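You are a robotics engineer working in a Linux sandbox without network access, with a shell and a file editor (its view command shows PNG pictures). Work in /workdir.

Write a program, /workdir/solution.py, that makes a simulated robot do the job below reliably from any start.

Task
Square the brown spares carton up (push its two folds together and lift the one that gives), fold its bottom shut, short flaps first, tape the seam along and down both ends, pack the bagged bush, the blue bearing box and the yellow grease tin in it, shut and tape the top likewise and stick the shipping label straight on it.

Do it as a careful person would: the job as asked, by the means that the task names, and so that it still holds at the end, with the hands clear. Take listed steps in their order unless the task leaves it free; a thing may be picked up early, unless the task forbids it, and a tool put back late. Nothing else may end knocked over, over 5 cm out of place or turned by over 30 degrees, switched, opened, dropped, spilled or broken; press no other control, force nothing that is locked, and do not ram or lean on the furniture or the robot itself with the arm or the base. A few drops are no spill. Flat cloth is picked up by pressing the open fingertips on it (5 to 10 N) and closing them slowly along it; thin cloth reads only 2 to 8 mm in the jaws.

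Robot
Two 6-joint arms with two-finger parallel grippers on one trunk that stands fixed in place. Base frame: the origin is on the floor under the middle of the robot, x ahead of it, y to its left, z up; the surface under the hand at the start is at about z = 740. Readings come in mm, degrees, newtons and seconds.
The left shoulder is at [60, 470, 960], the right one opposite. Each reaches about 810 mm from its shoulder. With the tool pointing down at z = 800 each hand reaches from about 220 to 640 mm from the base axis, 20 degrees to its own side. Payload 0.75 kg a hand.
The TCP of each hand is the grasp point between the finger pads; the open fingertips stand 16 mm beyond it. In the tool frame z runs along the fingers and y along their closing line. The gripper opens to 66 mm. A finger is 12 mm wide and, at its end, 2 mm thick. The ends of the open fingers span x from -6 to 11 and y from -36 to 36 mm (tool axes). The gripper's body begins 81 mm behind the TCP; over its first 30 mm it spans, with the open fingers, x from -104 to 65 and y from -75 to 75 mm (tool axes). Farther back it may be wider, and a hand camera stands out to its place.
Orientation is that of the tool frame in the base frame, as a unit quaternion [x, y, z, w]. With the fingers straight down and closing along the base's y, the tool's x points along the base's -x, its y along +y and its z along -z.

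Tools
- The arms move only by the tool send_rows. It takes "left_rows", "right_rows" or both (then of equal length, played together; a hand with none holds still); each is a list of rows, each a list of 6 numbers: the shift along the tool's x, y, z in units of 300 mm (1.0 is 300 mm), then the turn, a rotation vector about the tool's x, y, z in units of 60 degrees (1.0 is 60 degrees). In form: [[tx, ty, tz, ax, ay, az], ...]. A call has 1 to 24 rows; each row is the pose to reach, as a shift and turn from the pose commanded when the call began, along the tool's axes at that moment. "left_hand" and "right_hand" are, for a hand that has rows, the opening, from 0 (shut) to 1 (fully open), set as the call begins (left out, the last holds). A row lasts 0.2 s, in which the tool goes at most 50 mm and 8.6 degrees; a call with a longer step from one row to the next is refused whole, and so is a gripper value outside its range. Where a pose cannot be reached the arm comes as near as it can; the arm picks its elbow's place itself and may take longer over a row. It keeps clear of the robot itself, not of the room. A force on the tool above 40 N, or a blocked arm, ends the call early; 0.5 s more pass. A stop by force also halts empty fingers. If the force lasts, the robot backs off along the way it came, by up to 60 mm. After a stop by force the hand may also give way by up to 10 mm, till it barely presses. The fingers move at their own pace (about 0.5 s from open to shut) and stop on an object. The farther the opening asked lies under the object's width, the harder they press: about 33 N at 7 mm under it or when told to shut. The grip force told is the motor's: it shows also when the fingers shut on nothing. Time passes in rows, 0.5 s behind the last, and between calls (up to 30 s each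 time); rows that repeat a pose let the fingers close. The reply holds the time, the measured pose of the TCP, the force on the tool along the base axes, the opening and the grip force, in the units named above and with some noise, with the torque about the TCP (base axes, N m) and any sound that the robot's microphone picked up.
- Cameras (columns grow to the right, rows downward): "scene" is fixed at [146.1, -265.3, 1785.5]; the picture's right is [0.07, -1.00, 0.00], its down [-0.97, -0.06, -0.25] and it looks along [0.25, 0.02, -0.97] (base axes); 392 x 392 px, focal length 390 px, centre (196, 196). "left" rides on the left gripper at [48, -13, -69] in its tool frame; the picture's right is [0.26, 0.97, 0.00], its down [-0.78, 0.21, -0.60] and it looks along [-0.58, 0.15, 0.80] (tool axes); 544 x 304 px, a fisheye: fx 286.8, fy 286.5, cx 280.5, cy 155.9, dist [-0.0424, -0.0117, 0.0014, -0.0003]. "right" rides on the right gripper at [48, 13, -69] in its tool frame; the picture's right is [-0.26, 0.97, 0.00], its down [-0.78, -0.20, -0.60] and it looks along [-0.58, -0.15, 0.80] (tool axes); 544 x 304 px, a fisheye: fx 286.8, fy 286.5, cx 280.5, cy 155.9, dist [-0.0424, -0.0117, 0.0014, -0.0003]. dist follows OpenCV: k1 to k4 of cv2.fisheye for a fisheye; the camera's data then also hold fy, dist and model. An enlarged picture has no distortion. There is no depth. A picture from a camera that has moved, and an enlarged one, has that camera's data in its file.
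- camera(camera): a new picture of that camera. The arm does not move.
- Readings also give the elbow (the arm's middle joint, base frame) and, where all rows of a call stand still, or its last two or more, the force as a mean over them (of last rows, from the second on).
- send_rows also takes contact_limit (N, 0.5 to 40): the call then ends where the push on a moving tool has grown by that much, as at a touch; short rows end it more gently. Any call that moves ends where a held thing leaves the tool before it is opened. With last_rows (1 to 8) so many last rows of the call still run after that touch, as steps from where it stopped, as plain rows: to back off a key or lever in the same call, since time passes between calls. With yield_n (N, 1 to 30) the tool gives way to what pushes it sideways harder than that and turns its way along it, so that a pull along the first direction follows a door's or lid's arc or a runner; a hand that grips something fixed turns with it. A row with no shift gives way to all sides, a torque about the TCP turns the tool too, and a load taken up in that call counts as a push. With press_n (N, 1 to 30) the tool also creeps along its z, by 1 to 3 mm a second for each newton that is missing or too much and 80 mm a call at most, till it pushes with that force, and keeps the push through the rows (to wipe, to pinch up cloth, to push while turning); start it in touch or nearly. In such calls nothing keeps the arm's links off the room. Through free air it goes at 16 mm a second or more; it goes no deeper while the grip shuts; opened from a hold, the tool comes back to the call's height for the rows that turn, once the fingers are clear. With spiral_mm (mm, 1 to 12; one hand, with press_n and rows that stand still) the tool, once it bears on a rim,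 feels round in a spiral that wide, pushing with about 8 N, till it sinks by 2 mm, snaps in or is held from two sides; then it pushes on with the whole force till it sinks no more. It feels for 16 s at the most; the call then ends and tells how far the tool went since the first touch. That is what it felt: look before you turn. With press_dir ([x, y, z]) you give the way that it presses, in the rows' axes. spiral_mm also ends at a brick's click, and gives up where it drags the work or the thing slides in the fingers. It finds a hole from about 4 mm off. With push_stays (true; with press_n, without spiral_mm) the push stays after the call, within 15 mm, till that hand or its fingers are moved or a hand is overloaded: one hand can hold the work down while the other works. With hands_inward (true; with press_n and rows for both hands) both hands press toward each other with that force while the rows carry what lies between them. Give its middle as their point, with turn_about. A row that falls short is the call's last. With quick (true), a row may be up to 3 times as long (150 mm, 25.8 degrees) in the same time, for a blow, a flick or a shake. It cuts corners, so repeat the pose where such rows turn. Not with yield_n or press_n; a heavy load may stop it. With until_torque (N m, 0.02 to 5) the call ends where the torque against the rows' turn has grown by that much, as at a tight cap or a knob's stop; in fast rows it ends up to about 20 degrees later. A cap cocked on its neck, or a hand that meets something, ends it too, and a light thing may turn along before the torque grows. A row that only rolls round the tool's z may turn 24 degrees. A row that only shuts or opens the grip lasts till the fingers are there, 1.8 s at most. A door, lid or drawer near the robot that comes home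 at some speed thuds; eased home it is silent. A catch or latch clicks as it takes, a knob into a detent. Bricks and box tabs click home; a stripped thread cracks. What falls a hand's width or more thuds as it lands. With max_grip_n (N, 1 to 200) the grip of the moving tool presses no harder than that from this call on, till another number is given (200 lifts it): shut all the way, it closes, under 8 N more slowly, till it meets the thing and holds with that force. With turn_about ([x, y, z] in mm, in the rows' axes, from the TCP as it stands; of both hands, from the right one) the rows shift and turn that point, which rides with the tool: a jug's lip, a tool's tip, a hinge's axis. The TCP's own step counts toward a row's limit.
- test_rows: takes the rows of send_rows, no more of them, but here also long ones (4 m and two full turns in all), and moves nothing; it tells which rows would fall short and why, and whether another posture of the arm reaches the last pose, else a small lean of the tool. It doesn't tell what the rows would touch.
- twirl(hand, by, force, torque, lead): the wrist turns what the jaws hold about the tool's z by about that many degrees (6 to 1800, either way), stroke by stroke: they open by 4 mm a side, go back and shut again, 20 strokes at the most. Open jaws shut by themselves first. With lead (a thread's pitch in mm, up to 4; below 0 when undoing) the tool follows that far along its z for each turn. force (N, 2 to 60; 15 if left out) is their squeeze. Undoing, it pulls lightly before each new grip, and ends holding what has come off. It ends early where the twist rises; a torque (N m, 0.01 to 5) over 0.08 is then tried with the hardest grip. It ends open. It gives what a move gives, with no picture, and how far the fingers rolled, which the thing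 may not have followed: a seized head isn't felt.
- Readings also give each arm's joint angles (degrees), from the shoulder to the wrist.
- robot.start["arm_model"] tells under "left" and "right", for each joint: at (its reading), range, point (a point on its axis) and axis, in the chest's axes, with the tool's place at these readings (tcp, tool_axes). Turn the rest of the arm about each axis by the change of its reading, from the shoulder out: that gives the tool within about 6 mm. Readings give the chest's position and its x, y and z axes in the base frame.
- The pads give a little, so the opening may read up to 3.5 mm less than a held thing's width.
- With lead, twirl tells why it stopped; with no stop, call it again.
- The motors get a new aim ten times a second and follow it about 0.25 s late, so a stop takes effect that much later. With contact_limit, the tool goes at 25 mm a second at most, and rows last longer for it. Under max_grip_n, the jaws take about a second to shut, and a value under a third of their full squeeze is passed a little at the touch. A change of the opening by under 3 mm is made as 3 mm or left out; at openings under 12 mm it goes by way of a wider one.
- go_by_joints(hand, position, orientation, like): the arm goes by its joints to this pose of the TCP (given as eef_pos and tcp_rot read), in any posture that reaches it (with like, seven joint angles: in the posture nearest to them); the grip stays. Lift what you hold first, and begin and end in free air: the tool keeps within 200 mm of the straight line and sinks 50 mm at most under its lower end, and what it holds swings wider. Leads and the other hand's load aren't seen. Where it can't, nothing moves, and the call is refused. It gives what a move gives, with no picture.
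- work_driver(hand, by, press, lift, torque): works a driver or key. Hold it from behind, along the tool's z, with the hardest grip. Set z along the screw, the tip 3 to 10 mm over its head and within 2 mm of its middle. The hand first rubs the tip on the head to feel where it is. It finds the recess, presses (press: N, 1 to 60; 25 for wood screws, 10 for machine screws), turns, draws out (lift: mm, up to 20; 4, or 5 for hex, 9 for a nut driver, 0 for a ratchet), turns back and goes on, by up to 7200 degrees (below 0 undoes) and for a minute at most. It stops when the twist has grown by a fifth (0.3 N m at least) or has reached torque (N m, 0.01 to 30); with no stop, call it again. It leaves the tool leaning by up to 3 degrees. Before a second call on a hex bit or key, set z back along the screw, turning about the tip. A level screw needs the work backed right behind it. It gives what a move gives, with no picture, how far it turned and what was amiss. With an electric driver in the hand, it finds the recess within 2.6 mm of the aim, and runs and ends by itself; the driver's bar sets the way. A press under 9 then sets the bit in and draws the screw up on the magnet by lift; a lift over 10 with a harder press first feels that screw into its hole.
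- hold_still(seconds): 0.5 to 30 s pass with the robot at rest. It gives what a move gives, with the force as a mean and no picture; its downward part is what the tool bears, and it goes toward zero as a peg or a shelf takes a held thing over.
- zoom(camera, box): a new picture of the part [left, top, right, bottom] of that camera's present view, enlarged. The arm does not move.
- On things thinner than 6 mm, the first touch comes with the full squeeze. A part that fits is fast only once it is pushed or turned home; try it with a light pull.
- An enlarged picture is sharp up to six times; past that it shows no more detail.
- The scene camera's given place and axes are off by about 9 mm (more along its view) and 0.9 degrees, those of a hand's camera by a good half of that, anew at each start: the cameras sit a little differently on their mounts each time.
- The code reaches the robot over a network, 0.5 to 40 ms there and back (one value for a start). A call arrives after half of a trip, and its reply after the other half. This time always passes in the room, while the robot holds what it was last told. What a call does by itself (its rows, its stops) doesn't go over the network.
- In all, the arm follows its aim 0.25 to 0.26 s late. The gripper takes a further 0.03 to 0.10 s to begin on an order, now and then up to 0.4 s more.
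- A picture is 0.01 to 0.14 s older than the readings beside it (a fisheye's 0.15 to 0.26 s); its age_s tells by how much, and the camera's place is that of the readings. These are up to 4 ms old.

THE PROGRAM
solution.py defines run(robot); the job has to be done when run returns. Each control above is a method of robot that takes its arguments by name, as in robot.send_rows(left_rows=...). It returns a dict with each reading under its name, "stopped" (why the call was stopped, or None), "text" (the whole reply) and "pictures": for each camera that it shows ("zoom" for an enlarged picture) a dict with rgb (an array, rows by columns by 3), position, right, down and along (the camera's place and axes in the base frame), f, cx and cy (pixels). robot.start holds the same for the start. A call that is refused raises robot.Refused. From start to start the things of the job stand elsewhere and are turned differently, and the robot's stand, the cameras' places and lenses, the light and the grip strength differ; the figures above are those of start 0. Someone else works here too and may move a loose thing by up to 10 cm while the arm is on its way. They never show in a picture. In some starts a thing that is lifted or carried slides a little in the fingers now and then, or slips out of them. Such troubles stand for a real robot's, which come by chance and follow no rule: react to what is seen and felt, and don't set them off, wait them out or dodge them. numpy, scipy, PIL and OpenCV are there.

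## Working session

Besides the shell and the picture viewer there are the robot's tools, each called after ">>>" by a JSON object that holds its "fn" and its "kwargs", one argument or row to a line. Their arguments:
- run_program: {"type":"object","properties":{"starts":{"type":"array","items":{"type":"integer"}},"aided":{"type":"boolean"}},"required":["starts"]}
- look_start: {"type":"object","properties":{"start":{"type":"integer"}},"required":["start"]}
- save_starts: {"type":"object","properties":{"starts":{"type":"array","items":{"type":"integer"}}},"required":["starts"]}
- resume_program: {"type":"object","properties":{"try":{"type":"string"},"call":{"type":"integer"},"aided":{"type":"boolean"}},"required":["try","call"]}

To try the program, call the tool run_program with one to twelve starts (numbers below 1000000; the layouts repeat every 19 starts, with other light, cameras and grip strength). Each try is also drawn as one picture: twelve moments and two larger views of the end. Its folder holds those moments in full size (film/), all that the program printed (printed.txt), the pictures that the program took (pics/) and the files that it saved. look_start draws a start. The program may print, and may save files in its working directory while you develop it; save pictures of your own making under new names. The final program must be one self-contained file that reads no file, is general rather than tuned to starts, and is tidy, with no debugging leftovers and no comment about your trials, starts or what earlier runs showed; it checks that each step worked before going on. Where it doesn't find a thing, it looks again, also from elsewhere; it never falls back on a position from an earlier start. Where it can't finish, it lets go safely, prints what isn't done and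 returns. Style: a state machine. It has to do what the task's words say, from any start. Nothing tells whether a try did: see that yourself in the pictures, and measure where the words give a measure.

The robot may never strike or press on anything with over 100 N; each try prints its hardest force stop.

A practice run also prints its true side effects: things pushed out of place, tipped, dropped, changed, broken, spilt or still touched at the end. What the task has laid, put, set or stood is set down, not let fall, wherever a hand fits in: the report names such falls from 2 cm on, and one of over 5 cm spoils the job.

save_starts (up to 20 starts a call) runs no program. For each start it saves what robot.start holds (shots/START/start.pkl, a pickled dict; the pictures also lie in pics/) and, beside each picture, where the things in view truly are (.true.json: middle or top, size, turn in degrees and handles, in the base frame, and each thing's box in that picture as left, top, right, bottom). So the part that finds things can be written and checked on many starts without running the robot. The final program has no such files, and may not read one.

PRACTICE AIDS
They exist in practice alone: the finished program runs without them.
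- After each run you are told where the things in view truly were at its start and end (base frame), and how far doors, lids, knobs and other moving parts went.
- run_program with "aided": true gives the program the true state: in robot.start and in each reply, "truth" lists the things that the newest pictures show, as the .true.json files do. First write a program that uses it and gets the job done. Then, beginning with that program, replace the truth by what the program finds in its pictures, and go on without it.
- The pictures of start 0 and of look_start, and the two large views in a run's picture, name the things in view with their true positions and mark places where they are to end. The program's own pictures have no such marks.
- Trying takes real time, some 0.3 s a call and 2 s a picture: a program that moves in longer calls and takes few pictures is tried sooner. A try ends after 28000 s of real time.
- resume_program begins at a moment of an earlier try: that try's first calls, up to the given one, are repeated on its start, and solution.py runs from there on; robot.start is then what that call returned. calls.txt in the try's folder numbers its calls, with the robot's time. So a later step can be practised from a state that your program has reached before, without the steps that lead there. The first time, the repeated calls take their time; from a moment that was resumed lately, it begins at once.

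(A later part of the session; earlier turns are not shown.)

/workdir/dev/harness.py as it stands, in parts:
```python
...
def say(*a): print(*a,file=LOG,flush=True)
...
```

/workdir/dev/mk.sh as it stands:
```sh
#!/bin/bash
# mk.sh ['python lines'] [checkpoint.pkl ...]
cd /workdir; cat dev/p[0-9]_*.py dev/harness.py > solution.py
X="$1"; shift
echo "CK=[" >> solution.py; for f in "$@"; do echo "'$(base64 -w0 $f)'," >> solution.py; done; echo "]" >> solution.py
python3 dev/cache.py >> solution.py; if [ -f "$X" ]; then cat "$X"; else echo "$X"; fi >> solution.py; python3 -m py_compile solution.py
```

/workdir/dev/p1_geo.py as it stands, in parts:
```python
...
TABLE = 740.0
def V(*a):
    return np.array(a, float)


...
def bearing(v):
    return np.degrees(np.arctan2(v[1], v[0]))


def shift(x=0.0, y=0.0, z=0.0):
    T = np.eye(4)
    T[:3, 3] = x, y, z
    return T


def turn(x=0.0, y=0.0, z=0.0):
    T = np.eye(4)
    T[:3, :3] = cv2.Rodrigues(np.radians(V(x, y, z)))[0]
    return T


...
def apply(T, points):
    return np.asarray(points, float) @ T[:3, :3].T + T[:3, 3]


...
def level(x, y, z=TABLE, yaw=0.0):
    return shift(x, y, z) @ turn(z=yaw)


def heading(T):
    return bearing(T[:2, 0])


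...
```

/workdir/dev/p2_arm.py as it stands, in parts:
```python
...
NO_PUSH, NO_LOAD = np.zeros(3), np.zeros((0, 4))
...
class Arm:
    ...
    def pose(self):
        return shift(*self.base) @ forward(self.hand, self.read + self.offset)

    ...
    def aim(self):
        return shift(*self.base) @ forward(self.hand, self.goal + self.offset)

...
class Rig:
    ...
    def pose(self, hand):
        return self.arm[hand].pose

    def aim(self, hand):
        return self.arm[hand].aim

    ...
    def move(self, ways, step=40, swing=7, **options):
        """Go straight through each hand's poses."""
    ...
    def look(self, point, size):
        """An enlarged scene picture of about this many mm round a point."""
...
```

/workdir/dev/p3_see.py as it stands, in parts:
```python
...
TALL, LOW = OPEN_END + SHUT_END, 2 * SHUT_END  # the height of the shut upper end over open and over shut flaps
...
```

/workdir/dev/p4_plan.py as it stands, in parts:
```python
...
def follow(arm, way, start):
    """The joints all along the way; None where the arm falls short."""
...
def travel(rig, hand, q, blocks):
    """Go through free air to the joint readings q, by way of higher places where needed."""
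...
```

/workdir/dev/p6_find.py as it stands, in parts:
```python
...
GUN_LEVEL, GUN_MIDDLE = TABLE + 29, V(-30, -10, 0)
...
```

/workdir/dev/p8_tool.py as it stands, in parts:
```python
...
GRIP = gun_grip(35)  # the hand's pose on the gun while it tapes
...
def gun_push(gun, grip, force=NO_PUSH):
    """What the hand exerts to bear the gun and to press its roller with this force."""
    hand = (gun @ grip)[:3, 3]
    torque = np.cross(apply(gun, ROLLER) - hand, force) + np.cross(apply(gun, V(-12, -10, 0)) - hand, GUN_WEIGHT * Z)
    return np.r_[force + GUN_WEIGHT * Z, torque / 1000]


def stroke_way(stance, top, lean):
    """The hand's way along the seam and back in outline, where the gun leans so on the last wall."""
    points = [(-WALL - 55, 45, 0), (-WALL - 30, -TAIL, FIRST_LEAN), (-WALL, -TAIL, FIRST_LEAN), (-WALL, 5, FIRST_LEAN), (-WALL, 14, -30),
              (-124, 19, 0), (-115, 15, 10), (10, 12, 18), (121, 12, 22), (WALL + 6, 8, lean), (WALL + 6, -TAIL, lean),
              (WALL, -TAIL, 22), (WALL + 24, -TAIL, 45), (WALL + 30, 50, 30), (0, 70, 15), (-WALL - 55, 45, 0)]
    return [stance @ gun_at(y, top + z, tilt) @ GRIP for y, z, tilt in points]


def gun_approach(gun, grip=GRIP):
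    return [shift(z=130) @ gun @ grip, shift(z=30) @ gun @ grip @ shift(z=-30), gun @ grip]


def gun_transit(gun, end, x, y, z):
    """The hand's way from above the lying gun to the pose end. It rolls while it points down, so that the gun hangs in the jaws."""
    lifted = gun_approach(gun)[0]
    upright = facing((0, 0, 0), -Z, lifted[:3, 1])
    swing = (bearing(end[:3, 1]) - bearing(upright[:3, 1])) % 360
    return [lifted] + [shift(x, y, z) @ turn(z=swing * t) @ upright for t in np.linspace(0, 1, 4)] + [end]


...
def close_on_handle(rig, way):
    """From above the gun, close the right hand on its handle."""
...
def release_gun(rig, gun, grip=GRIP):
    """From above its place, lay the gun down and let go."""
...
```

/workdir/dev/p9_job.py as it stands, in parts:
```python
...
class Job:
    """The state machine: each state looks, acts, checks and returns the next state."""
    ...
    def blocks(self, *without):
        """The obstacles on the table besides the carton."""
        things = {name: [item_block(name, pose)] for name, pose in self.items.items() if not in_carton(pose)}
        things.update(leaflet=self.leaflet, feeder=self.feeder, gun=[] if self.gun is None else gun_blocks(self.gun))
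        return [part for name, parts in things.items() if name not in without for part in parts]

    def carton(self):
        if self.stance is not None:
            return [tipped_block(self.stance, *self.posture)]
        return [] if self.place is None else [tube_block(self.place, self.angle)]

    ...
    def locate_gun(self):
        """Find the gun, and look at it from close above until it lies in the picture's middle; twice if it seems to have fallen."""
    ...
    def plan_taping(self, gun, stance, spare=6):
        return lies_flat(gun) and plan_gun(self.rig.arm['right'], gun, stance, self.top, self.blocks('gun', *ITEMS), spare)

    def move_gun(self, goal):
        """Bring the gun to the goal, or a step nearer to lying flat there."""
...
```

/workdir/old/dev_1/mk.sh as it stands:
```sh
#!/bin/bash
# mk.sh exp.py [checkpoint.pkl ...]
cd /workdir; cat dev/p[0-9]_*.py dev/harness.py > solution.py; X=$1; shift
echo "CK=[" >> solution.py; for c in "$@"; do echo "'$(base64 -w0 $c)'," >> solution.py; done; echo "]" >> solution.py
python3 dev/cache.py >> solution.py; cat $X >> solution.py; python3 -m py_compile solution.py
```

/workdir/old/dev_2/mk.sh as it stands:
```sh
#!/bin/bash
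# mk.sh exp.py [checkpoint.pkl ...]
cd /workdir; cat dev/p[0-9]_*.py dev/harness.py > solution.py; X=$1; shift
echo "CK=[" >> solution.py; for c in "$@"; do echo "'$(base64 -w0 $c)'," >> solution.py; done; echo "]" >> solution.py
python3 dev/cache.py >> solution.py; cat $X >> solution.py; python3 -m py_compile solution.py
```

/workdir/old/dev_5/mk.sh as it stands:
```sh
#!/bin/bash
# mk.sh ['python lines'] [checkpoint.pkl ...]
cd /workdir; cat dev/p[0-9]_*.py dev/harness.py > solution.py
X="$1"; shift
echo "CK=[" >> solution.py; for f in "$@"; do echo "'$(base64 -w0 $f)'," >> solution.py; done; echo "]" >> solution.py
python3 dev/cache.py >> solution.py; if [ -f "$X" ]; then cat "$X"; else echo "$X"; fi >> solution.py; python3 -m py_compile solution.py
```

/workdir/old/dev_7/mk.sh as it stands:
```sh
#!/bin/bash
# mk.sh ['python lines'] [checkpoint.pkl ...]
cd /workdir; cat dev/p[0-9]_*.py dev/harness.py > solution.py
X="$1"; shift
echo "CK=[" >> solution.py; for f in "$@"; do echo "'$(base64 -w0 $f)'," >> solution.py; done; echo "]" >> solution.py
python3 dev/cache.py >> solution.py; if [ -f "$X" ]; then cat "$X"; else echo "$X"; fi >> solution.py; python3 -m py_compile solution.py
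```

```bash
cd /workdir; sed -n '/^def pack/,/^def check_gun/p' dev/harness.py | head -60; sed -n '/^STOP_AT/,$p' dev/harness.py; cat tmp/x4.py; cat dev/p4_plan.py
```

```text
def pack(o):
    if type(o).__name__=='method': return ('@m',o.__name__)
    if type(o).__name__ in('Arm','View','Rig','Job'): return ('@',type(o).__name__,pack(o.__dict__))
    if type(o) is dict: return {k:pack(v) for k,v in o.items() if k not in('robot','image','masks')}
    return o
def unpack(o):
    if isinstance(o,tuple) and len(o)==3 and isinstance(o[0],str) and o[0]=='@':
        x=globals()[o[1]].__new__(globals()[o[1]]); x.__dict__.update(unpack(o[2])); return x
    if type(o) is dict: return {k:unpack(v) for k,v in o.items()}
    return o
def save(job,name):
    g=job.rig; job.t=g.robot.t; p=pack(job); p[2]['rig'][2]['scene_given']=dict(g.scene_given,rgb=None)
    pickle.dump((g.robot.n,p,name),open('ck_%03d_%s.pkl'%(g.robot.n,name),'wb'))
def begin(robot):
    global Rig
    real=Rig
    if CK: Rig=lambda robot: None
    job=Job(Spy(robot)); state='survey'; Rig=real
    if CK:
        sig=lambda r: V(*r['left_eef_pos'],*r['right_eef_pos'],*r['left_joint angles'],*r['right_joint angles'],*V(*r['left_force']),*V(*r['right_force']))
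        here=sig(robot.start)
        n,p,state=min((pickle.loads(base64.b64decode(c)) for c in CK),key=lambda c:norm(sig(c[1][2]['rig'][2]['reading'])-here)+1000*(abs(c[1][2].get('t',robot.start['t'])-robot.start['t'])>3))
        fresh=job.__dict__; job=unpack(p); old='tipped' not in job.__dict__; job.__dict__={**fresh,**job.__dict__}
        if isinstance(job.then,tuple): job.then=getattr(job,job.then[1])
        if old:
            job.tipped=0 if job.stance is not None else -90; job.top=TALL if job.top>150 else LOW; job.slide=job.plan and job.plan[1]
        g=job.rig; far=norm(sig(g.reading)-here); g.robot=Spy(robot,n); g.note(robot.start); say('resumed',state,n,round(far,1))
    elif CACHE:
        g=job.rig; here=V(*robot.start['left_eef_pos'],*robot.start['right_eef_pos'])
        for sig,S,arms,sm,place in pickle.loads(base64.b64decode(KNOWN)):
            if norm(sig-here)<1:
                for h in HANDS: g.arm[h].offset,g.arm[h].mount,g.arm[h].base=arms[h]
                g.scene_mount=sm; job.calibrated=True
    return job,state
def show(g,tag='',hands=HANDS):
    for h in hands:
        P,A=g.pose(h),g.aim(h)
        say(f'#{g.robot.n} {tag} {h[0]} p',P[:3,3].round().astype(int),'e',P[:3,3]-A[:3,3],'F',g.force(h).round().astype(int),'w',g.width(h),'q',g.arm[h].read.round().astype(int))
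def keep(v,name):
    if PICS: cv2.imwrite(name+'.png',v.rgb[:,:,::-1]); pickle.dump(pack(v),open(name+'.pkl','wb'))
    return v
def tr(g,tag=''):
    out=[]
    for t in sorted(g.robot.fresh,key=lambda t:t['name']):
        n=t['name'].replace('brown spares ','').replace('carton ','')
        if 'now' in t and abs(t['now'])>2.5: out.append(''.join(w[0] for w in n.split())+f"={t['now']:.0f}")
        elif n in('carton',) or 'tape' in n: out.append(f"{n[-6:]}@{V(*t['centre']).astype(int)} y{t.get('yaw')} t{t.get('tilt')}")
    if out: say('   TRUTH',tag,' '.join(out))
def pic(g,name,p=(340,-170,900),size=520):
    if not PICS: return
    v=g.look(V(*p),size); v.truth=g.robot.fresh; keep(v,name); tr(g,name)
def walls(g): pass
def check_stance(job):
    g=job.rig; t={t['name']:t for t in g.robot.fresh}.get('brown spares carton')
    if t:
        S=level(*t['centre'][:2],TABLE,t['yaw']+90)@shift(86.85*(1 if job.top>150 else -1))
        say('   stance err',local(S,job.stance)[[0,1,5]]); tr(g)
def check_item(job,name):
    t={t['name']:t for t in job.rig.robot.fresh}.get(name); P=job.items[name]
    say('   ITEM',name[:6],P[:2,3].round(),*(['err',P[:2,3]-t['centre'][:2],round(wrap(heading(P)-t['yaw'],90))*(name==BOX),'z',t['foot_top_z'],'tilt',t['tilt']] if t else []))
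STOP_AT=None; CACHE=True; PICS=True
def run(robot):
    job,name=begin(robot); state=getattr(job,name); g=job.rig
    every=Counter()
    while state and job.visits[state.__name__]<VISITS:
        job.visits[state.__name__]+=1
        save(job,state.__name__); say('==',state.__name__,'#%d'%g.robot.n,'t',round(g.robot.t))
        if STOP_AT and STOP_AT(job,state.__name__): break
        try: state=state()
        except Trouble as trouble:
            every[state.__name__]+=1
            say('TROUBLE',state.__name__,trouble,'|',' < '.join('%s:%d'%(f.name,f.lineno) for f in traceback.extract_tb(trouble.__traceback__)[:0:-1]))
            try: state=job.recover(state,trouble)
            except Exception: say(traceback.format_exc()); print('EXC'); break
        except Exception: say(traceback.format_exc()); print('EXC'); break
        if state and state.__name__=='survey' and job.calibrated:
            pickle.dump((V(*robot.start['left_eef_pos'],*robot.start['right_eef_pos']),{h:(a.offset,a.mount,a.base) for h,a in g.arm.items()},g.scene_mount,job.place),open('cal.pkl','wb'))
    left=[step for step in STEPS if step not in job.done]; say('END t',round(g.robot.t),'calls',g.robot.n,left,dict(every))
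    print('Not done: '+'; '.join(left) if left else 'Done.')
_see,_look=Rig.see,Rig.look
def _keep(g,v,tag):
    if PICS and hasattr(g.robot,'fresh'): v.truth=g.robot.fresh; keep(v,'v%03d%s'%(g.robot.n,tag))
    return v
Rig.see=lambda g,c: _keep(g,_see(g,c),c[0])
Rig.look=lambda g,p,s: _keep(g,_look(g,p,s),'z')
def inspect(job):
    job.work=level(355,-185,TABLE,29); job.then=None
    return job.lay_gun(job.gun_home,None)
Job.inspect=inspect


# ---------------------------------------------------------------- keeping clear of things

HULL = V(*[(x, y, -96, 14) for x in (7, -7) for y in (63, -63)], [0, 28, -97, 23], [0, -28, -97, 23], [0, 0, -135, 32], [0, 0, -168, 33], [0, 0, -200, 38],
         [-70, 0, -135, 24], [-40, 0, -135, 20], [48, 0, -75, 20],
         *[(-92, y, z, 13) for y in (10, -10) for z in (-117, -153)])  # the hand as balls: x, y, z, radius
PARK = {'left': shift(280, 470, 1050) @ DOWN, 'right': shift(170, -720, 1050) @ DOWN}


def block(pose, *size):
    """An obstacle about this pose: a box by its three sizes, or a drum by its width and height."""
    return inv(pose), V(*size) / 2


TABLE_TOP, TRUNK = block(shift(400, 0, TABLE - 500), 3000, 3000, 1000), block(shift(-72, 0, 800), 500, 1210, 64)


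def gap(balls, blocks):
    """Least distance between the balls (x, y, z and maybe a radius) and the blocks."""
    least = np.inf
    for frame, half in blocks:
        p = np.abs(apply(frame, balls[:, :3]))
        p = (p if len(half) == 3 else np.c_[norm(p[:, :2], axis=1), p[:, 2]]) - half
        least = min(least, (norm(np.maximum(p, 0), axis=1) + np.minimum(p.max(1), 0) - balls[:, 3:].sum(1)).min())
    return least


def apart(some, others):
    return (norm(some[:, None, :3] - others[:, :3], axis=2) - some[:, None, 3] - others[:, 3]).min()


def carried(pose, balls):
    return np.c_[apply(pose, balls[:, :3]), balls[:, 3:]]


def skin(quads, step=30):
    """Points all over the quads, as balls of no size."""
    rows = [np.linspace(a + (d - a) * t, b + (c - b) * t, int(norm(b - a) / step) + 2)
            for a, b, c, d in quads for t in np.linspace(0, 1, int(norm(d - a) / step) + 2)]
    return np.pad(np.vstack(rows), ((0, 0), (0, 1)))


def hand_hull(tool, opening=66):
    """Balls that fill the hand; the last four are its fingertips."""
    fingers = [(2, side * (opening / 2 + radius * 0.6), z, radius)
               for z, radius in ((-58, 19), (-32, 14), (-10, 9), (8, 6)) for side in (1, -1)]
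    return carried(tool, np.vstack([HULL, fingers]))


def hull(arm, q, opening):
    """Balls that fill the load, the forearm and the hand at these joint readings."""
    _, elbow, fore, _, tool = links(arm.hand, q + arm.offset)
    forearm = np.c_[np.linspace(elbow[:3, 3], fore[:3, 3], 6), np.full(6, 38)]
    return np.vstack([carried(tool, arm.load), forearm, hand_hull(tool, opening)]) + np.r_[arm.base, 0]


def dense(way, step=35, swing=10):
    out = [way[0]]
    for A, B in zip(way, way[1:]):
        leg = local(A, B)
        count = int(max(norm(leg[:3]) / step, norm(leg[3:]) / swing)) + 1
        out += [A @ small(leg * j / count) for j in range(1, count + 1)]
    return out


def follow(arm, way, start):
    """The joints all along the way; None where the arm falls short."""
    path = [start]
    for T in dense(way):
        path.append(arm.solve(T, path[-1], 4))
        if path[-1] is None:
            return None
    return np.array(path[1:])


def rate(arm, way, blocks, opening=66, start=None):
    """How awkward the way is in the arm's best posture for it, and the joints at its start."""
    best = np.inf, None
    for path in (follow(arm, way, q) for q in (arm.postures(way[0]) if start is None else [start])):
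        if path is not None:
            balls = np.array([hull(arm, q, opening) for q in path])
            room = min(gap(balls.reshape(-1, 4), [TRUNK, *blocks]), gap(balls[:, len(arm.load):-4].reshape(-1, 4), [TABLE_TOP]))
            jolt = np.abs(np.diff(path, axis=0)).max(initial=0)
            cost = (2 * jolt + 2 * max(0, 25 - np.abs(path[:, 4]).min()) + max(0, 20 - min(map(margin, path)))
                    + 2 * max(0, 32 - path[:, 2].min()) + 0.05 * np.abs(path[:, 3:]).mean(0).sum() + 4 * max(0, 20 - room))
            if room > 0 and jolt < 60 and cost < best[0]:
                best = cost, path[0]
    return best


def best_of(arm, make, options, blocks, opening=66, dislike=lambda *option: 0):
    """Of the ways make(*option), the least awkward: its cost, its option and the joints at its start."""
    rated = [(rate(arm, make(*option), blocks, opening), option) for option in options]
    return min(((cost + dislike(*option), option, q) for (cost, q), option in rated), key=lambda entry: entry[0])


def choose(arm, make, *terms):
    cost, option, q = best_of(arm, make, *terms)
    expect(q is not None, f'the {arm.hand} arm finds no clear way to do it')
    say('CHOSE', arm.hand, make.__qualname__.replace('.<locals>', ''), V(*option), round(cost), q.round())  # DEV
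    return option, q


def choose_both(rig, make, options, blocks):
    """The options of the least awkward ways make(hand, option) on which the shut hands keep apart; the joints at their starts."""
    rated = [[(*rate(rig.arm[hand], make(hand, option), blocks, 0), option) for option in options[hand]] for hand in HANDS]
    best = np.inf, None
    for left, right in itertools.product(*rated):
        ways = make('left', left[2]), make('right', right[2])
        room = min(apart(hand_hull(A, 0), hand_hull(B, 0)) for A, B in itertools.zip_longest(*ways, fillvalue=ways[1][-1]))
        cost = left[0] + right[0] + 3 * max(0, 20 - room)
        if room > 3 and cost < best[0]:
            best = cost, (left, right)
    expect(best[1], 'the arms find no clear way to do it')
    say('CHOSE both', round(best[0]), *[(round(e[0]), e[2], e[1].round()) for e in best[1]])  # DEV
    return ({hand: entry[i] for hand, entry in zip(HANDS, best[1])} for i in (2, 1))


def parked(arm):
    return arm.solve(PARK[arm.hand], V(0, 0, 90, 0, 90, 0))


def travel(rig, hand, q, blocks):
    """Go through free air to the joint readings q, by way of higher places where needed."""
    arm, other = rig.arm[hand], rig.arm[HANDS[hand == 'left']]
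    other = hull(other, other.read, rig.width(other.hand))

    def room(a, b):
        balls = np.vstack([hull(arm, a + (b - a) * t, rig.width(hand))
                           for t in np.linspace(0, 1, int(np.abs(b - a).max() / 8) + 3)[1:-1]])
        return min(gap(balls, [TABLE_TOP, TRUNK, *blocks]), apart(balls, other))

    def raised(p, by):
        return V(p[0], max(p[1] - by, -60), *p[2:])

    here, park = arm.goal, parked(arm)
    if np.abs(q - here).max() < 1:
        return
    routes = [[q]] + [[raised(p, by), q] for by in (15, 30) for p in (here, q)]
    routes += [[raised(here, by), raised(q, by), q] for by in (15, 30, 45)] + [[park, q], [raised(here, 30), park, raised(q, 30), q]]
    best = None
    for route in routes:
        least = min(room(a, b) for a, b in zip([here] + route, route))
        if best is None or least > best[0] + 3:
            best = least, route
        if least > 20:
            break
    if best[0] < 15: say('TRAVEL', hand, 'room', round(best[0]), len(best[1]))  # DEV
    expect(best[0] > 0, f'the {hand} arm finds no clear way there')
    for p in best[1]:
        rig.jump(hand, p)


def withdraw(rig, hand, by=70):
    """Take the hand off whatever it touches."""
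    here = rig.aim(hand)
    for T in (shift(z=by) @ here @ shift(z=-20), shift(z=by / 2) @ here @ shift(z=-by / 2), here @ shift(z=-by)):
        with suppress(Trouble):
            return rig.move({hand: T}, step=15, push={hand: NO_PUSH})


def aimed(hand, T, target, distance, sight=SIGHT):
    """The pose T, shifted so that the hand's camera has the target in clear view at this distance."""
    return shift(*target - apply(T, LENS[hand][:3, 3] + sight[hand] * distance)) @ T


def look_from(rig, hand, target, directions, distance, blocks, sight=SIGHT):
    """A picture of the target from the hand's camera, along one of the directions."""
    def make(roll, *direction):
        tool = facing((0, 0, 0), direction, V(cos(roll), sin(roll), 0)) @ inv(facing((0, 0, 0), sight[hand], Y))
        return [aimed(hand, tool, target, distance, sight)]

    _, q = choose(rig.arm[hand], make, [(roll, *d) for roll in range(0, 360, 30) for d in directions], blocks)
    travel(rig, hand, q, blocks)
    rig.grip({hand: 66}, 2)
    return rig.see(hand)
```

```bash
cd /workdir; cat > tmp/x5.py <<'E'
def sw(g,tag):
    G=g.pose('right')@inv(GRIP); g.look(G[:3,3],400)
    for t in g.robot.fresh:
        if 'gun' in t['name']:
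            a=apply(inv(G),V(*t['centre']))-V(-38,-10,0); b=apply(inv(G),V(*t['handles'][0]))-V(-131.4,-27,0)
            return '%s %.0f'%(tag,np.degrees(np.arctan2(b[2]-a[2],93.4)))
    return tag+' ?'
NOSE=V(118,-42,-27)
def pitched(gun,a): return gun@shift(*NOSE)@turn(y=a)@shift(*-NOSE)
def trial(job):
    g=job.rig; arm=g.arm['right']; stance=level(365,-185,TABLE,30)
    if not job.plan_taping(job.gun,stance):
        job.move_gun(level(460,-640,GUN_LEVEL,10))
    for variant in (0,35,50,0,35,50):
        job.locate_gun(); gun=job.gun
        lean,via,above=job.plan_taping(gun,stance,-30)
        travel(g,'right',above,job.blocks()+job.carton())
        close_on_handle(g,gun_approach(gun)); out=[sw(g,'shut')]
        end=stroke_way(stance,TALL,lean)[0]
        if variant==0:
            way=[shift(z=30)@gun@GRIP]+gun_transit(gun,end,*via); steps=[8]+[25]*6
        else:
            swing=(bearing(end[:3,1])-bearing(gun[:3,1]))%360
            way=[pitched(gun,a)@GRIP for a in np.linspace(0,variant,4)[1:]]; way+=[shift(z=50)@way[-1]]
            for t in np.linspace(0,1,4):
                T=turn(z=heading(gun)+swing*t)@turn(y=variant+(variant>35)*20*t)@GRIP; T[:3,3]=via[0],via[1],max(via[2],1000); way.append(T)
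            way.append(end); steps=[12]*4+[25]*6
            if follow(arm,way,arm.goal) is None: say('no way',variant,why(arm,way,[])); g.move({'right':gun_approach(gun)[::-1]},grip={'right':45},step=10); continue
        for T,s in zip(way,steps):
            g.move({'right':T},step=s,swing=5.5,push={'right':gun_push(T@inv(GRIP),GRIP)}); out.append(sw(g,''))
        say('VARIANT',variant,*out,g.reading['right_grasp_force'])
        g.move({'right':way[::-1]},step=25,swing=5.5,push={'right':gun_push(gun,GRIP)})
        if variant==0: release_gun(g,gun)
        else:
            g.move({'right':shift(z=3)@gun@GRIP},step=8,push={'right':NO_PUSH})
            g.move({'right':[g.aim('right')]*3+gun_approach(gun)[1::-1]},step=20,grip={'right':45})
Job.make_room=trial
E
dev/mk.sh tmp/x5.py
```

```text
(no output)
```

>>> {"fn": "run_program", "kwargs": {
  "starts": [34,8,1],
  "aided": true
}}

```text
start 34: the program ran to its end; ended at 251 s after 152 calls; force stops 4, the hardest at 42 N; side effects: none; picture: runs/092_start34/film.png
truly, at the start (base frame, mm): brown spares carton middle [320.0, -45.0, 742.0], turned -90.0 degrees; bagged bush middle [311.0, 337.0, 760.0], turned 94.0 degrees; brown spares carton inside top [275.0, -45.0, 828.0], turned -90.0 degrees; blue bearing box middle [373.0, 262.0, 751.0], turned -104.0 degrees; yellow grease tin middle [337.0, 143.0, 755.0], turned -172.0 degrees; shipping label middle [450.0, 180.0, 815.0], turned -90.0 degrees; brown spares carton left wall middle [320.0, -10.0, 749.0], turned to 2.0 degrees (shut 90.0, open 0.0); brown spares carton left top flap middle [410.0, -10.0, 749.0], turned to 0.0 degrees (shut 90.0, open 0.0); label feeder middle [476.0, 180.0, 777.0], turned -90.0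 degrees; brown spares carton front top flap middle [414.0, -45.0, 742.0], turned to 0.0 degrees (shut 90.0, open 0.0); brown spares carton left bottom flap middle [230.0, -10.0, 749.0], turned to 0.0 degrees (shut 90.0, open 0.0); brown spares carton front bottom flap middle [226.0, -45.0, 742.0], turned to 0.0 degrees (shut 90.0, open 0.0); brown spares carton back wall middle [320.0, -215.0, 752.0], turned to 178.0 degrees (shut 90.0, open 0.0); brown spares carton back top flap middle [414.0, -215.0, 752.0], turned to 0.0 degrees (shut 90.0, open 0.0); brown spares carton back bottom flap middle [226.0, -215.0, 752.0], turned to 0.0 degrees (shut 90.0, open 0.0); carton leaflet middle [709.0, -150.0, 873.0], turned -90.0 degrees
truly, at the end (base frame, mm): brown spares carton middle [320.0, -45.0, 742.0], turned -90.0 degrees; bagged bush middle [311.0, 337.0, 760.0], turned 94.0 degrees; brown spares carton inside top [275.0, -45.0, 828.0], turned -90.0 degrees; blue bearing box middle [373.0, 262.0, 751.0], turned -104.0 degrees; yellow grease tin middle [337.0, 143.0, 755.0], turned -172.0 degrees; shipping label middle [450.0, 180.0, 815.0], turned -90.0 degrees; cross divider middle [385.0, 718.0, 768.0], turned 0.0 degrees; green tote tag middle [220.0, 755.0, 783.0], turned -90.0 degrees; cross divider middle [385.0, 766.0, 768.0], turned 0.0 degrees; red tape gun middle [373.0, -492.0, 769.0], turned 13.0 degrees; divider stand middle [333.0, 790.0, 753.0], turned -90.0 degrees
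truly, parts that move: brown spares carton left wall turns from 90 (shut) to 0 (open) degrees: 2 at the start, 2 to 2 on the way, 2 at the end; brown spares carton left top flap turns from 90 (shut) to 0 (open) degrees: 0 at the start, 0 to 0 on the way, 0 at the end; brown spares carton front top flap turns from 90 (shut) to 0 (open) degrees: 0 at the start, 0 to 0 on the way, 0 at the end; brown spares carton left bottom flap turns from 90 (shut) to 0 (open) degrees: 0 at the start, 0 to 0 on the way, 0 at the end; brown spares carton front bottom flap turns from 90 (shut) to 0 (open) degrees: 0 at the start, 0 to 0 on the way, 0 at the end; brown spares carton back wall turns from 90 (shut) to 0 (open) degrees: 178 at the start, 178 to 178 on the way, 178 at the end; brown spares carton back top flap turns from 90 (shut) to 0 (open) degrees: 0 at the start, 0 to 0 on the way, 0 at the end; brown spares carton back bottom flap turns from 90 (shut) to 0 (open) degrees: 0 at the start, 0 to 0 on the way, 0 at the end
trial: the jaws missed the tape gun's handle
place_gun: stopped in row 1 (right hand): the force on the tool passed its limit at 41 N (the readings are from after the stop); the commanded pose is now the measured one
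place_gun: the jaws missed the tape gun's handle
place_gun: the jaws missed the tape gun's handle
place_gun: stopped in row 6 (right hand): the force on the tool passed its limit at 40 N (the readings are from after the stop); the commanded pose is now the measured one
place_gun: stopped in row 6 (right hand): the force on the tool passed its limit at 42 N (the readings are from after the stop); the commanded pose is now the measured one
trial: the jaws missed the tape gun's handle
place_gun: the jaws missed the tape gun's handle
trial: the jaws missed the tape gun's handle
place_gun: the jaws missed the tape gun's handle
trial: stopped in row 6 (right hand): the force on the tool passed its limit at 40 N (the readings are from after the stop); the commanded pose is now the measured one
place_gun: the jaws missed the tape gun's handle
trial: the jaws missed the tape gun's handle
Not done: square the carton; shut and tape its bottom; pack the bagged bush; pack the blue bearing box; pack the yellow grease tin; shut and tape its top; stick the label on

start 8: the program ran to its end; ended at 297 s after 210 calls; force stops 0; side effects: none; picture: runs/092_start8/film.png
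truly, at the start (base frame, mm): brown spares carton middle [355.0, -274.0, 742.0], turned -77.0 degrees; bagged bush middle [329.0, 3.0, 760.0], turned -66.0 degrees; brown spares carton inside top [311.0, -284.0, 828.0], turned -77.0 degrees; blue bearing box middle [396.0, -95.0, 751.0], turned 105.0 degrees; yellow grease tin middle [284.0, 150.0, 755.0], turned -85.0 degrees; shipping label middle [486.0, 5.0, 815.0], turned -97.0 degrees; brown spares carton back wall middle [392.0, -440.0, 752.0], turned to 178.0 degrees (shut 90.0, open 0.0); brown spares carton back bottom flap middle [300.0, -460.0, 752.0], turned to 0.0 degrees (shut 90.0, open 0.0); brown spares carton back top flap middle [483.0, -419.0, 752.0], turned to 0.0 degrees (shut 90.0, open 0.0); brown spares carton left wall middle [347.0, -240.0, 749.0], turned to 2.0 degrees (shut 90.0, open 0.0); brown spares carton front bottom flap middle [263.0, -294.0, 742.0], turned to 0.0 degrees (shut 90.0, open 0.0); brown spares carton front top flap middle [446.0, -253.0, 742.0], turned to 0.0 degrees (shut 90.0, open 0.0); brown spares carton left bottom flap middle [259.0, -259.0, 749.0], turned to 0.0 degrees (shut 90.0, open 0.0); brown spares carton left top flap middle [435.0, -220.0, 749.0], turned to 0.0 degrees (shut 90.0, open 0.0); label feeder middle [512.0, 1.0, 777.0], turned -97.0 degrees; red tape gun middle [445.0, -677.0, 769.0], turned 24.0 degrees
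truly, at the end (base frame, mm): brown spares carton middle [355.0, -274.0, 742.0], turned -77.0 degrees; bagged bush middle [329.0, 3.0, 760.0], turned -66.0 degrees; brown spares carton inside top [311.0, -284.0, 828.0], turned -77.0 degrees; blue bearing box middle [396.0, -95.0, 751.0], turned 105.0 degrees; yellow grease tin middle [284.0, 150.0, 755.0], turned -85.0 degrees; shipping label middle [486.0, 5.0, 815.0], turned -97.0 degrees; red tape gun middle [460.0, -669.0, 769.0], turned 21.0 degrees; brown spares carton right wall middle [400.0, -474.0, 745.0], turned to 2.0 degrees (shut 90.0, open 0.0); green tote tag middle [270.0, 555.0, 783.0], turned -90.0 degrees; brown spares carton right top flap middle [487.0, -454.0, 745.0], turned to -0.0 degrees (shut 90.0, open 0.0); brown spares carton back wall middle [392.0, -440.0, 752.0], turned to 178.0 degrees (shut 90.0, open 0.0); brown spares carton back bottom flap middle [300.0, -460.0, 752.0], turned to 0.0 degrees (shut 90.0, open 0.0); brown spares carton back top flap middle [483.0, -419.0, 752.0], turned to 0.0 degrees (shut 90.0, open 0.0); cross divider middle [435.0, 518.0, 768.0], turned 0.0 degrees; cross divider middle [435.0, 566.0, 768.0], turned 0.0 degrees; divider stand middle [383.0, 590.0, 753.0], turned -90.0 degrees
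truly, parts that move: brown spares carton back wall turns from 90 (shut) to 0 (open) degrees: 178 at the start, 178 to 178 on the way, 178 at the end; brown spares carton back bottom flap turns from 90 (shut) to 0 (open) degrees: 0 at the start, 0 to 0 on the way, 0 at the end; brown spares carton back top flap turns from 90 (shut) to 0 (open) degrees: 0 at the start, 0 to 0 on the way, 0 at the end; brown spares carton left wall turns from 90 (shut) to 0 (open) degrees: 2 at the start, 2 to 2 on the way, 2 at the end; brown spares carton front bottom flap turns from 90 (shut) to 0 (open) degrees: 0 at the start, 0 to 0 on the way, 0 at the end; brown spares carton front top flap turns from 90 (shut) to 0 (open) degrees: 0 at the start, 0 to 0 on the way, 0 at the end; brown spares carton left bottom flap turns from 90 (shut) to 0 (open) degrees: 0 at the start, 0 to 0 on the way, 0 at the end; brown spares carton left top flap turns from 90 (shut) to 0 (open) degrees: 0 at the start, 0 to 0 on the way, 0 at the end
Not done: square the carton; shut and tape its bottom; pack the bagged bush; pack the blue bearing box; pack the yellow grease tin; shut and tape its top; stick the label on

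start 1: the program ran to its end; ended at 181 s after 135 calls; force stops 0; side effects: spares gun is still touched; picture: runs/092_start1/film.png
truly, at the start (base frame, mm): bagged bush middle [269.0, 177.0, 760.0], turned 1.0 degrees; brown spares carton inside top [365.0, -146.0, 828.0], turned -111.0 degrees; blue bearing box middle [232.0, -16.0, 751.0], turned -180.0 degrees; yellow grease tin middle [282.0, 89.0, 755.0], turned -171.0 degrees; shipping label middle [418.0, 45.0, 815.0], turned -91.0 degrees; brown spares carton left wall middle [419.0, -129.0, 749.0], turned to 2.0 degrees (shut 90.0, open 0.0); brown spares carton front bottom flap middle [319.0, -129.0, 742.0], turned to 0.0 degrees (shut 90.0, open 0.0); brown spares carton left bottom flap middle [335.0, -97.0, 749.0], turned to 0.0 degrees (shut 90.0, open 0.0); brown spares carton back wall middle [347.0, -321.0, 752.0], turned to 178.0 degrees (shut 90.0, open 0.0); brown spares carton left top flap middle [503.0, -161.0, 749.0], turned to 0.0 degrees (shut 90.0, open 0.0); brown spares carton front top flap middle [495.0, -195.0, 742.0], turned to 0.0 degrees (shut 90.0, open 0.0); brown spares carton back bottom flap middle [259.0, -288.0, 752.0], turned to 0.0 degrees (shut 90.0, open 0.0); label feeder middle [444.0, 45.0, 777.0], turned -91.0 degrees; brown spares carton back top flap middle [435.0, -354.0, 752.0], turned to 0.0 degrees (shut 90.0, open 0.0); carton leaflet middle [727.0, -214.0, 873.0], turned -86.0 degrees
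truly, at the end (base frame, mm): bagged bush middle [269.0, 177.0, 760.0], turned 1.0 degrees; brown spares carton inside top [365.0, -146.0, 828.0], turned -111.0 degrees; blue bearing box middle [232.0, -16.0, 751.0], turned -180.0 degrees; yellow grease tin middle [282.0, 89.0, 755.0], turned -171.0 degrees; shipping label middle [418.0, 45.0, 815.0], turned -91.0 degrees; red tape gun middle [335.0, -654.0, 769.0], turned 25.0 degrees; green tote tag middle [270.0, 605.0, 783.0], turned -90.0 degrees; brown spares carton right top flap middle [419.0, -385.0, 745.0], turned to -0.0 degrees (shut 90.0, open 0.0); brown spares carton right wall middle [334.0, -354.0, 745.0], turned to 2.0 degrees (shut 90.0, open 0.0); cross divider middle [435.0, 568.0, 768.0], turned 0.0 degrees; cross divider middle [435.0, 616.0, 768.0], turned 0.0 degrees; brown spares carton back top flap middle [435.0, -354.0, 752.0], turned to 0.0 degrees (shut 90.0, open 0.0); divider stand middle [383.0, 640.0, 753.0], turned -90.0 degrees; brown spares carton back wall middle [347.0, -321.0, 752.0], turned to 178.0 degrees (shut 90.0, open 0.0); brown spares carton right bottom flap middle [250.0, -322.0, 745.0], turned to -0.0 degrees (shut 90.0, open 0.0); cross divider middle [435.0, 664.0, 768.0], turned 0.0 degrees
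truly, parts that move: brown spares carton left wall turns from 90 (shut) to 0 (open) degrees: 2 at the start, 2 to 2 on the way, 2 at the end; brown spares carton front bottom flap turns from 90 (shut) to 0 (open) degrees: 0 at the start, 0 to 0 on the way, 0 at the end; brown spares carton left bottom flap turns from 90 (shut) to 0 (open) degrees: 0 at the start, 0 to 0 on the way, 0 at the end; brown spares carton back wall turns from 90 (shut) to 0 (open) degrees: 178 at the start, 178 to 178 on the way, 178 at the end; brown spares carton left top flap turns from 90 (shut) to 0 (open) degrees: 0 at the start, 0 to 0 on the way, 0 at the end; brown spares carton front top flap turns from 90 (shut) to 0 (open) degrees: 0 at the start, 0 to 0 on the way, 0 at the end; brown spares carton back bottom flap turns from 90 (shut) to 0 (open) degrees: 0 at the start, 0 to 0 on the way, 0 at the end; brown spares carton back top flap turns from 90 (shut) to 0 (open) degrees: 0 at the start, 0 to 0 on the way, 0 at the end
trial: stopped in row 1 (right hand): the held thing left the tool; the commanded pose is now the measured one
trial: stopped in row 8 (right hand): the held thing left the tool; the commanded pose is now the measured one
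trial: stopped in row 5 (right hand): the held thing left the tool; the commanded pose is now the measured one
trial: stopped in row 8 (right hand): the held thing left the tool; the commanded pose is now the measured one
EXC
Not done: square the carton; shut and tape its bottom; pack the bagged bush; pack the blue bearing box; pack the yellow grease tin; shut and tape its top; stick the label on
```

```bash
cd /workdir; for s in 8 1; do grep -E "VARIANT|no way|TROUBLE|Error|   gun |GUN" runs/092_start$s/log.txt | cut -c1-200; echo; done;  grep -vE "rest |CHOSE right look|STANCE" runs/092_start34/log.txt | cut -c1-200 | sed -n 1,50p
```

```text
   GUN [ 477. -650.] 24 err [1.8 1.5 0.4]
   gun 67 (400, -580, 960) 39 [-48.  16. 111.  45.  51.  73.]
   GUN [ 477. -650.] 24 err [1.9 1.4 0.4]
   gun 67 (400, -580, 960) 39 [-48.  16. 111.  45.  51.  73.]
VARIANT 0 shut -0  9  13  12  13  13  13  13 20.1
   GUN [ 481. -650.] 23 err [2.5 0.5 0.4]
   gun 67 (400, -520, 960) 39 [-47.  16. 111.  45.  50.  74.]
VARIANT 35 shut -0  1  1  4  5  5  5  5  5  5 19.8
   GUN [ 482. -648.] 23 err [2.5 0.7 0. ]
   gun 67 (400, -520, 960) 39 [-47.  15. 112.  46.  49.  75.]
VARIANT 50 shut -0  1  3  3  3  2  3  3  3  3 19.8
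   GUN [ 485. -646.] 23 err [2.7 1.  0.8]
   gun 67 (400, -520, 960) 39 [-47.  15. 112.  46.  49.  75.]
VARIANT 0 shut 0  7  11  12  12  13  13  13 19.9
   GUN [ 486. -649.] 22 err [2.  1.  0.3]
   gun 67 (400, -520, 960) 39 [-47.  16. 111.  46.  49.  75.]
VARIANT 35 shut -0  2  2  4  8  13  13  13  13  13 20.0
   GUN [ 488. -648.] 21 err [1.9 1.4 0.4]
   gun 67 (400, -520, 960) 39 [-46.  15. 112.  46.  48.  76.]
VARIANT 50 shut 0  1  3  3  3  3  3  3  3  3 19.8

   GUN [ 470. -627.] 8 err [-0.6  1.  -0.3]
   gun 67 (340, -580, 1030) 58 [-43.   5. 127.  53.  35.  90.]
   GUN [ 469. -627.] 8 err [-0.6  1.  -0.4]
   gun 67 (340, -580, 1030) 58 [-43.   5. 127.  53.  35.  90.]
TROUBLE trial stopped in row 1 (right hand): the held thing left the tool; the commanded pose is now the measured one | order:254 < play:308 < move:283 < trial:2741
   gun 67 (340, -580, 1030) 58 [-43.   5. 127.  53.  35.  90.]
   GUN [ 459. -674.] 0 err [-0.5  1.3 -0.1]
   gun 67 (340, -580, 960) 61 [-48.   6. 126.  52.  34.  93.]
TROUBLE trial stopped in row 8 (right hand): the held thing left the tool; the commanded pose is now the measured one | order:254 < play:308 < move:283 < trial:2741
   gun 67 (340, -580, 960) 61 [-48.   6. 126.  52.  34.  93.]
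   GUN [ 370. -614.] 1 err [-0.8  0.6 -0.5]
   gun 67 (340, -580, 1100) 76 [-56. -10. 145.  56.  37.  81.]
TROUBLE trial stopped in row 5 (right hand): the held thing left the tool; the commanded pose is now the measured one | order:254 < play:308 < move:283 < trial:2741
   gun 67 (340, -580, 1100) 76 [-56. -10. 145.  56.  37.  81.]
   GUN [ 334. -642.] 19 err [ 0.4 -0.1 -0.5]
   gun 67 (400, -520, 960) 45 [-69.   1. 133.  47.  54.  63.]
VARIANT 0 shut -0  10  13  13  13  13  12  13 24.8
TROUBLE trial stopped in row 8 (right hand): the held thing left the tool; the commanded pose is now the measured one | order:254 < play:308 < move:283 < trial:2743
   gun 67 (400, -520, 960) 45 [-69.   1. 133.  47.  54.  63.]
   GUN [ 363. -629.] 26 err [ 0.5  0.4 -0.3]
   gun 67 (400, -520, 960) 47 [-62.   4. 128.  47.  55.  64.]
VARIANT 0 shut 0  11  13  13  13  12  13  12 25.3
   GUN [ 364. -629.] 25 err [-0.3  0.2  0.4]
   gun 67 (400, -520, 960) 47 [-62.   4. 128.  47.  55.  64.]
    if follow(arm,way,arm.goal) is None: say('no way',variant,why(arm,way,[])); g.move({'right':gun_approach(gun)[::-1]},grip={'right':45},step=10); continue
NameError: name 'why' is not defined. Did you mean: 'way'?

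== survey #0 t 0
   GUN [ 386. -447.] 10 err [ 2.   2.5 -0.3]
   ITEM bagged [316. 336.] err [ 5.2 -0.7] 0 z [740.0, 780.0] tilt 0
   ITEM blue b [379. 261.] err [ 6.1 -0.6] 1 z [740.0, 762.0] tilt 0
   ITEM yellow [342. 143.] err [ 4.6 -0.1] 0 z [740.0, 770.0] tilt 0
== trial #19 t 17
NUDGE [ 386.2 -446.7] 10 [0. 0. 1.] -> [ 460. -640.] 10
CHOSE right shift_gun.make [0. 0. 0.] 30 [ -3.  -8. 134.  -2.  54.  -9.]
#23 at r p [ 319 -487  762] e [-0.7 -1.9  3.7] F [-8 -2 35] w 45.1 q [ -3  15 140  -2  25  -8]
TROUBLE trial the jaws missed the tape gun's handle | expect:117 < close_on_handle:1676 < grasp_gun:1680 < shift_gun:1721 < move_gun:2213 < trial:2724
== place_gun #28 t 36
   GUN [ 388. -451.] 10 err [ 1.8  2.5 -0.6]
NUDGE [ 387.7 -451.1] 10 [0. 0. 1.] -> [ 460. -640.] 10
CHOSE right shift_gun.make [0. 0. 0.] 29 [ -4.  -7. 134.  -2.  54. -11.]
#34 at r p [ 319 -491  762] e [-2.9 -0.2  3.7] F [-9  0 38] w 45.1 q [ -4  15 140  -2  25 -11]
  STOP #35 stopped in row 1 (right hand): the force on the tool passed its limit at 41 N (the readings are from after the stop); the commanded pose is now the measured one
TROUBLE place_gun stopped in row 1 (right hand): the force on the tool passed its limit at 41 N (the readings are from after the stop); the commanded pose is now the measured one | order:254 < play:30
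== place_gun #37 t 48
   GUN [ 390. -451.] 10 err [ 2.4  2.3 -0.7]
NUDGE [ 390.3 -451.2] 10 [0. 0. 1.] -> [ 460. -640.] 10
CHOSE right shift_gun.make [0. 0. 0.] 28 [ -4.  -7. 133.  -2.  54. -10.]
#45 at r p [ 322 -492  762] e [-2.8 -1.1  3.9] F [-9 -1 35] w 45.1 q [ -4  16 140  -2  25 -10]
TROUBLE place_gun the jaws missed the tape gun's handle | expect:117 < close_on_handle:1676 < grasp_gun:1680 < shift_gun:1721 < move_gun:2213 < place_gun:2380
== place_gun #50 t 70
   GUN [ 392. -455.] 10 err [ 2.4  2.9 -0.7]
NUDGE [ 392.2 -454.6] 10 [0. 0. 1.] -> [ 460. -640.] 10
CHOSE right shift_gun.make [0. 0. 0.] 28 [ -5.  -6. 133.  -2.  54. -11.]
#58 at r p [ 325 -495  762] e [-0.8 -0.6  4.3] F [-8  0 25] w 45.1 q [ -5  16 139  -2  26 -10]
TROUBLE place_gun the jaws missed the tape gun's handle | expect:117 < close_on_handle:1676 < grasp_gun:1680 < shift_gun:1721 < move_gun:2213 < place_gun:2380
== place_gun #63 t 93
   GUN [ 397. -458.] 9 err [ 2.2  2.8 -0.7]
NUDGE [ 397.3 -458.5] 9 [0. 0. 1.] -> [ 460. -640.] 10
CHOSE right shift_gun.make [0. 0. 0.] 27 [ -5.  -5. 132.  -2.  54. -11.]
  STOP #71 stopped in row 6 (right hand): the force on the tool passed its limit at 40 N (the readings are from after the stop); the commanded pose is now the measured one
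TROUBLE place_gun stopped in row 6 (right hand): the force on the tool passed its limit at 40 N (the readings are from after the stop); the commanded pose is now the measured one | order:254 < play:30
== place_gun #73 t 106
   GUN [ 398. -458.] 9 err [ 2.2  2.9 -0.7]
NUDGE [ 398.4 -458.3] 9 [0. 0. 1.] -> [ 460. -640.] 10
CHOSE right shift_gun.make [0. 0. 0.] 27 [ -5.  -5. 132.  -2.  54. -10.]
  STOP #80 stopped in row 6 (right hand): the force on the tool passed its limit at 42 N (the readings are from after the stop); the commanded pose is now the measured one
TROUBLE place_gun stopped in row 6 (right hand): the force on the tool passed its limit at 42 N (the readings are from after the stop); the commanded pose is now the measured one | order:254 < play:30
== trial #82 t 119
NUDGE [ 398.4 -458.3] 9 [0. 0. 1.] -> [ 460. -640.] 10
CHOSE right shift_gun.make [0. 0. 0.] 27 [ -5.  -5. 132.  -2.  54. -10.]
#86 at r p [ 331 -497  762] e [-0.8 -0.1  3.9] F [-5  0 24] w 45.1 q [ -5  16 138  -2  26 -12]
TROUBLE trial the jaws missed the tape gun's handle | expect:117 < close_on_handle:1676 < grasp_gun:1680 < shift_gun:1721 < move_gun:2213 < trial:2724
== place_gun #91 t 138
   GUN [ 399. -461.] 11 err [ 2.6  2.4 -0.4]
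NUDGE [ 399.5 -461.1] 11 [0. 0. 1.] -> [ 460. -640.] 10
CHOSE right shift_gun.make [0. 0. 0.] 27 [ -6.  -5. 131.  -2.  54. -13.]
```

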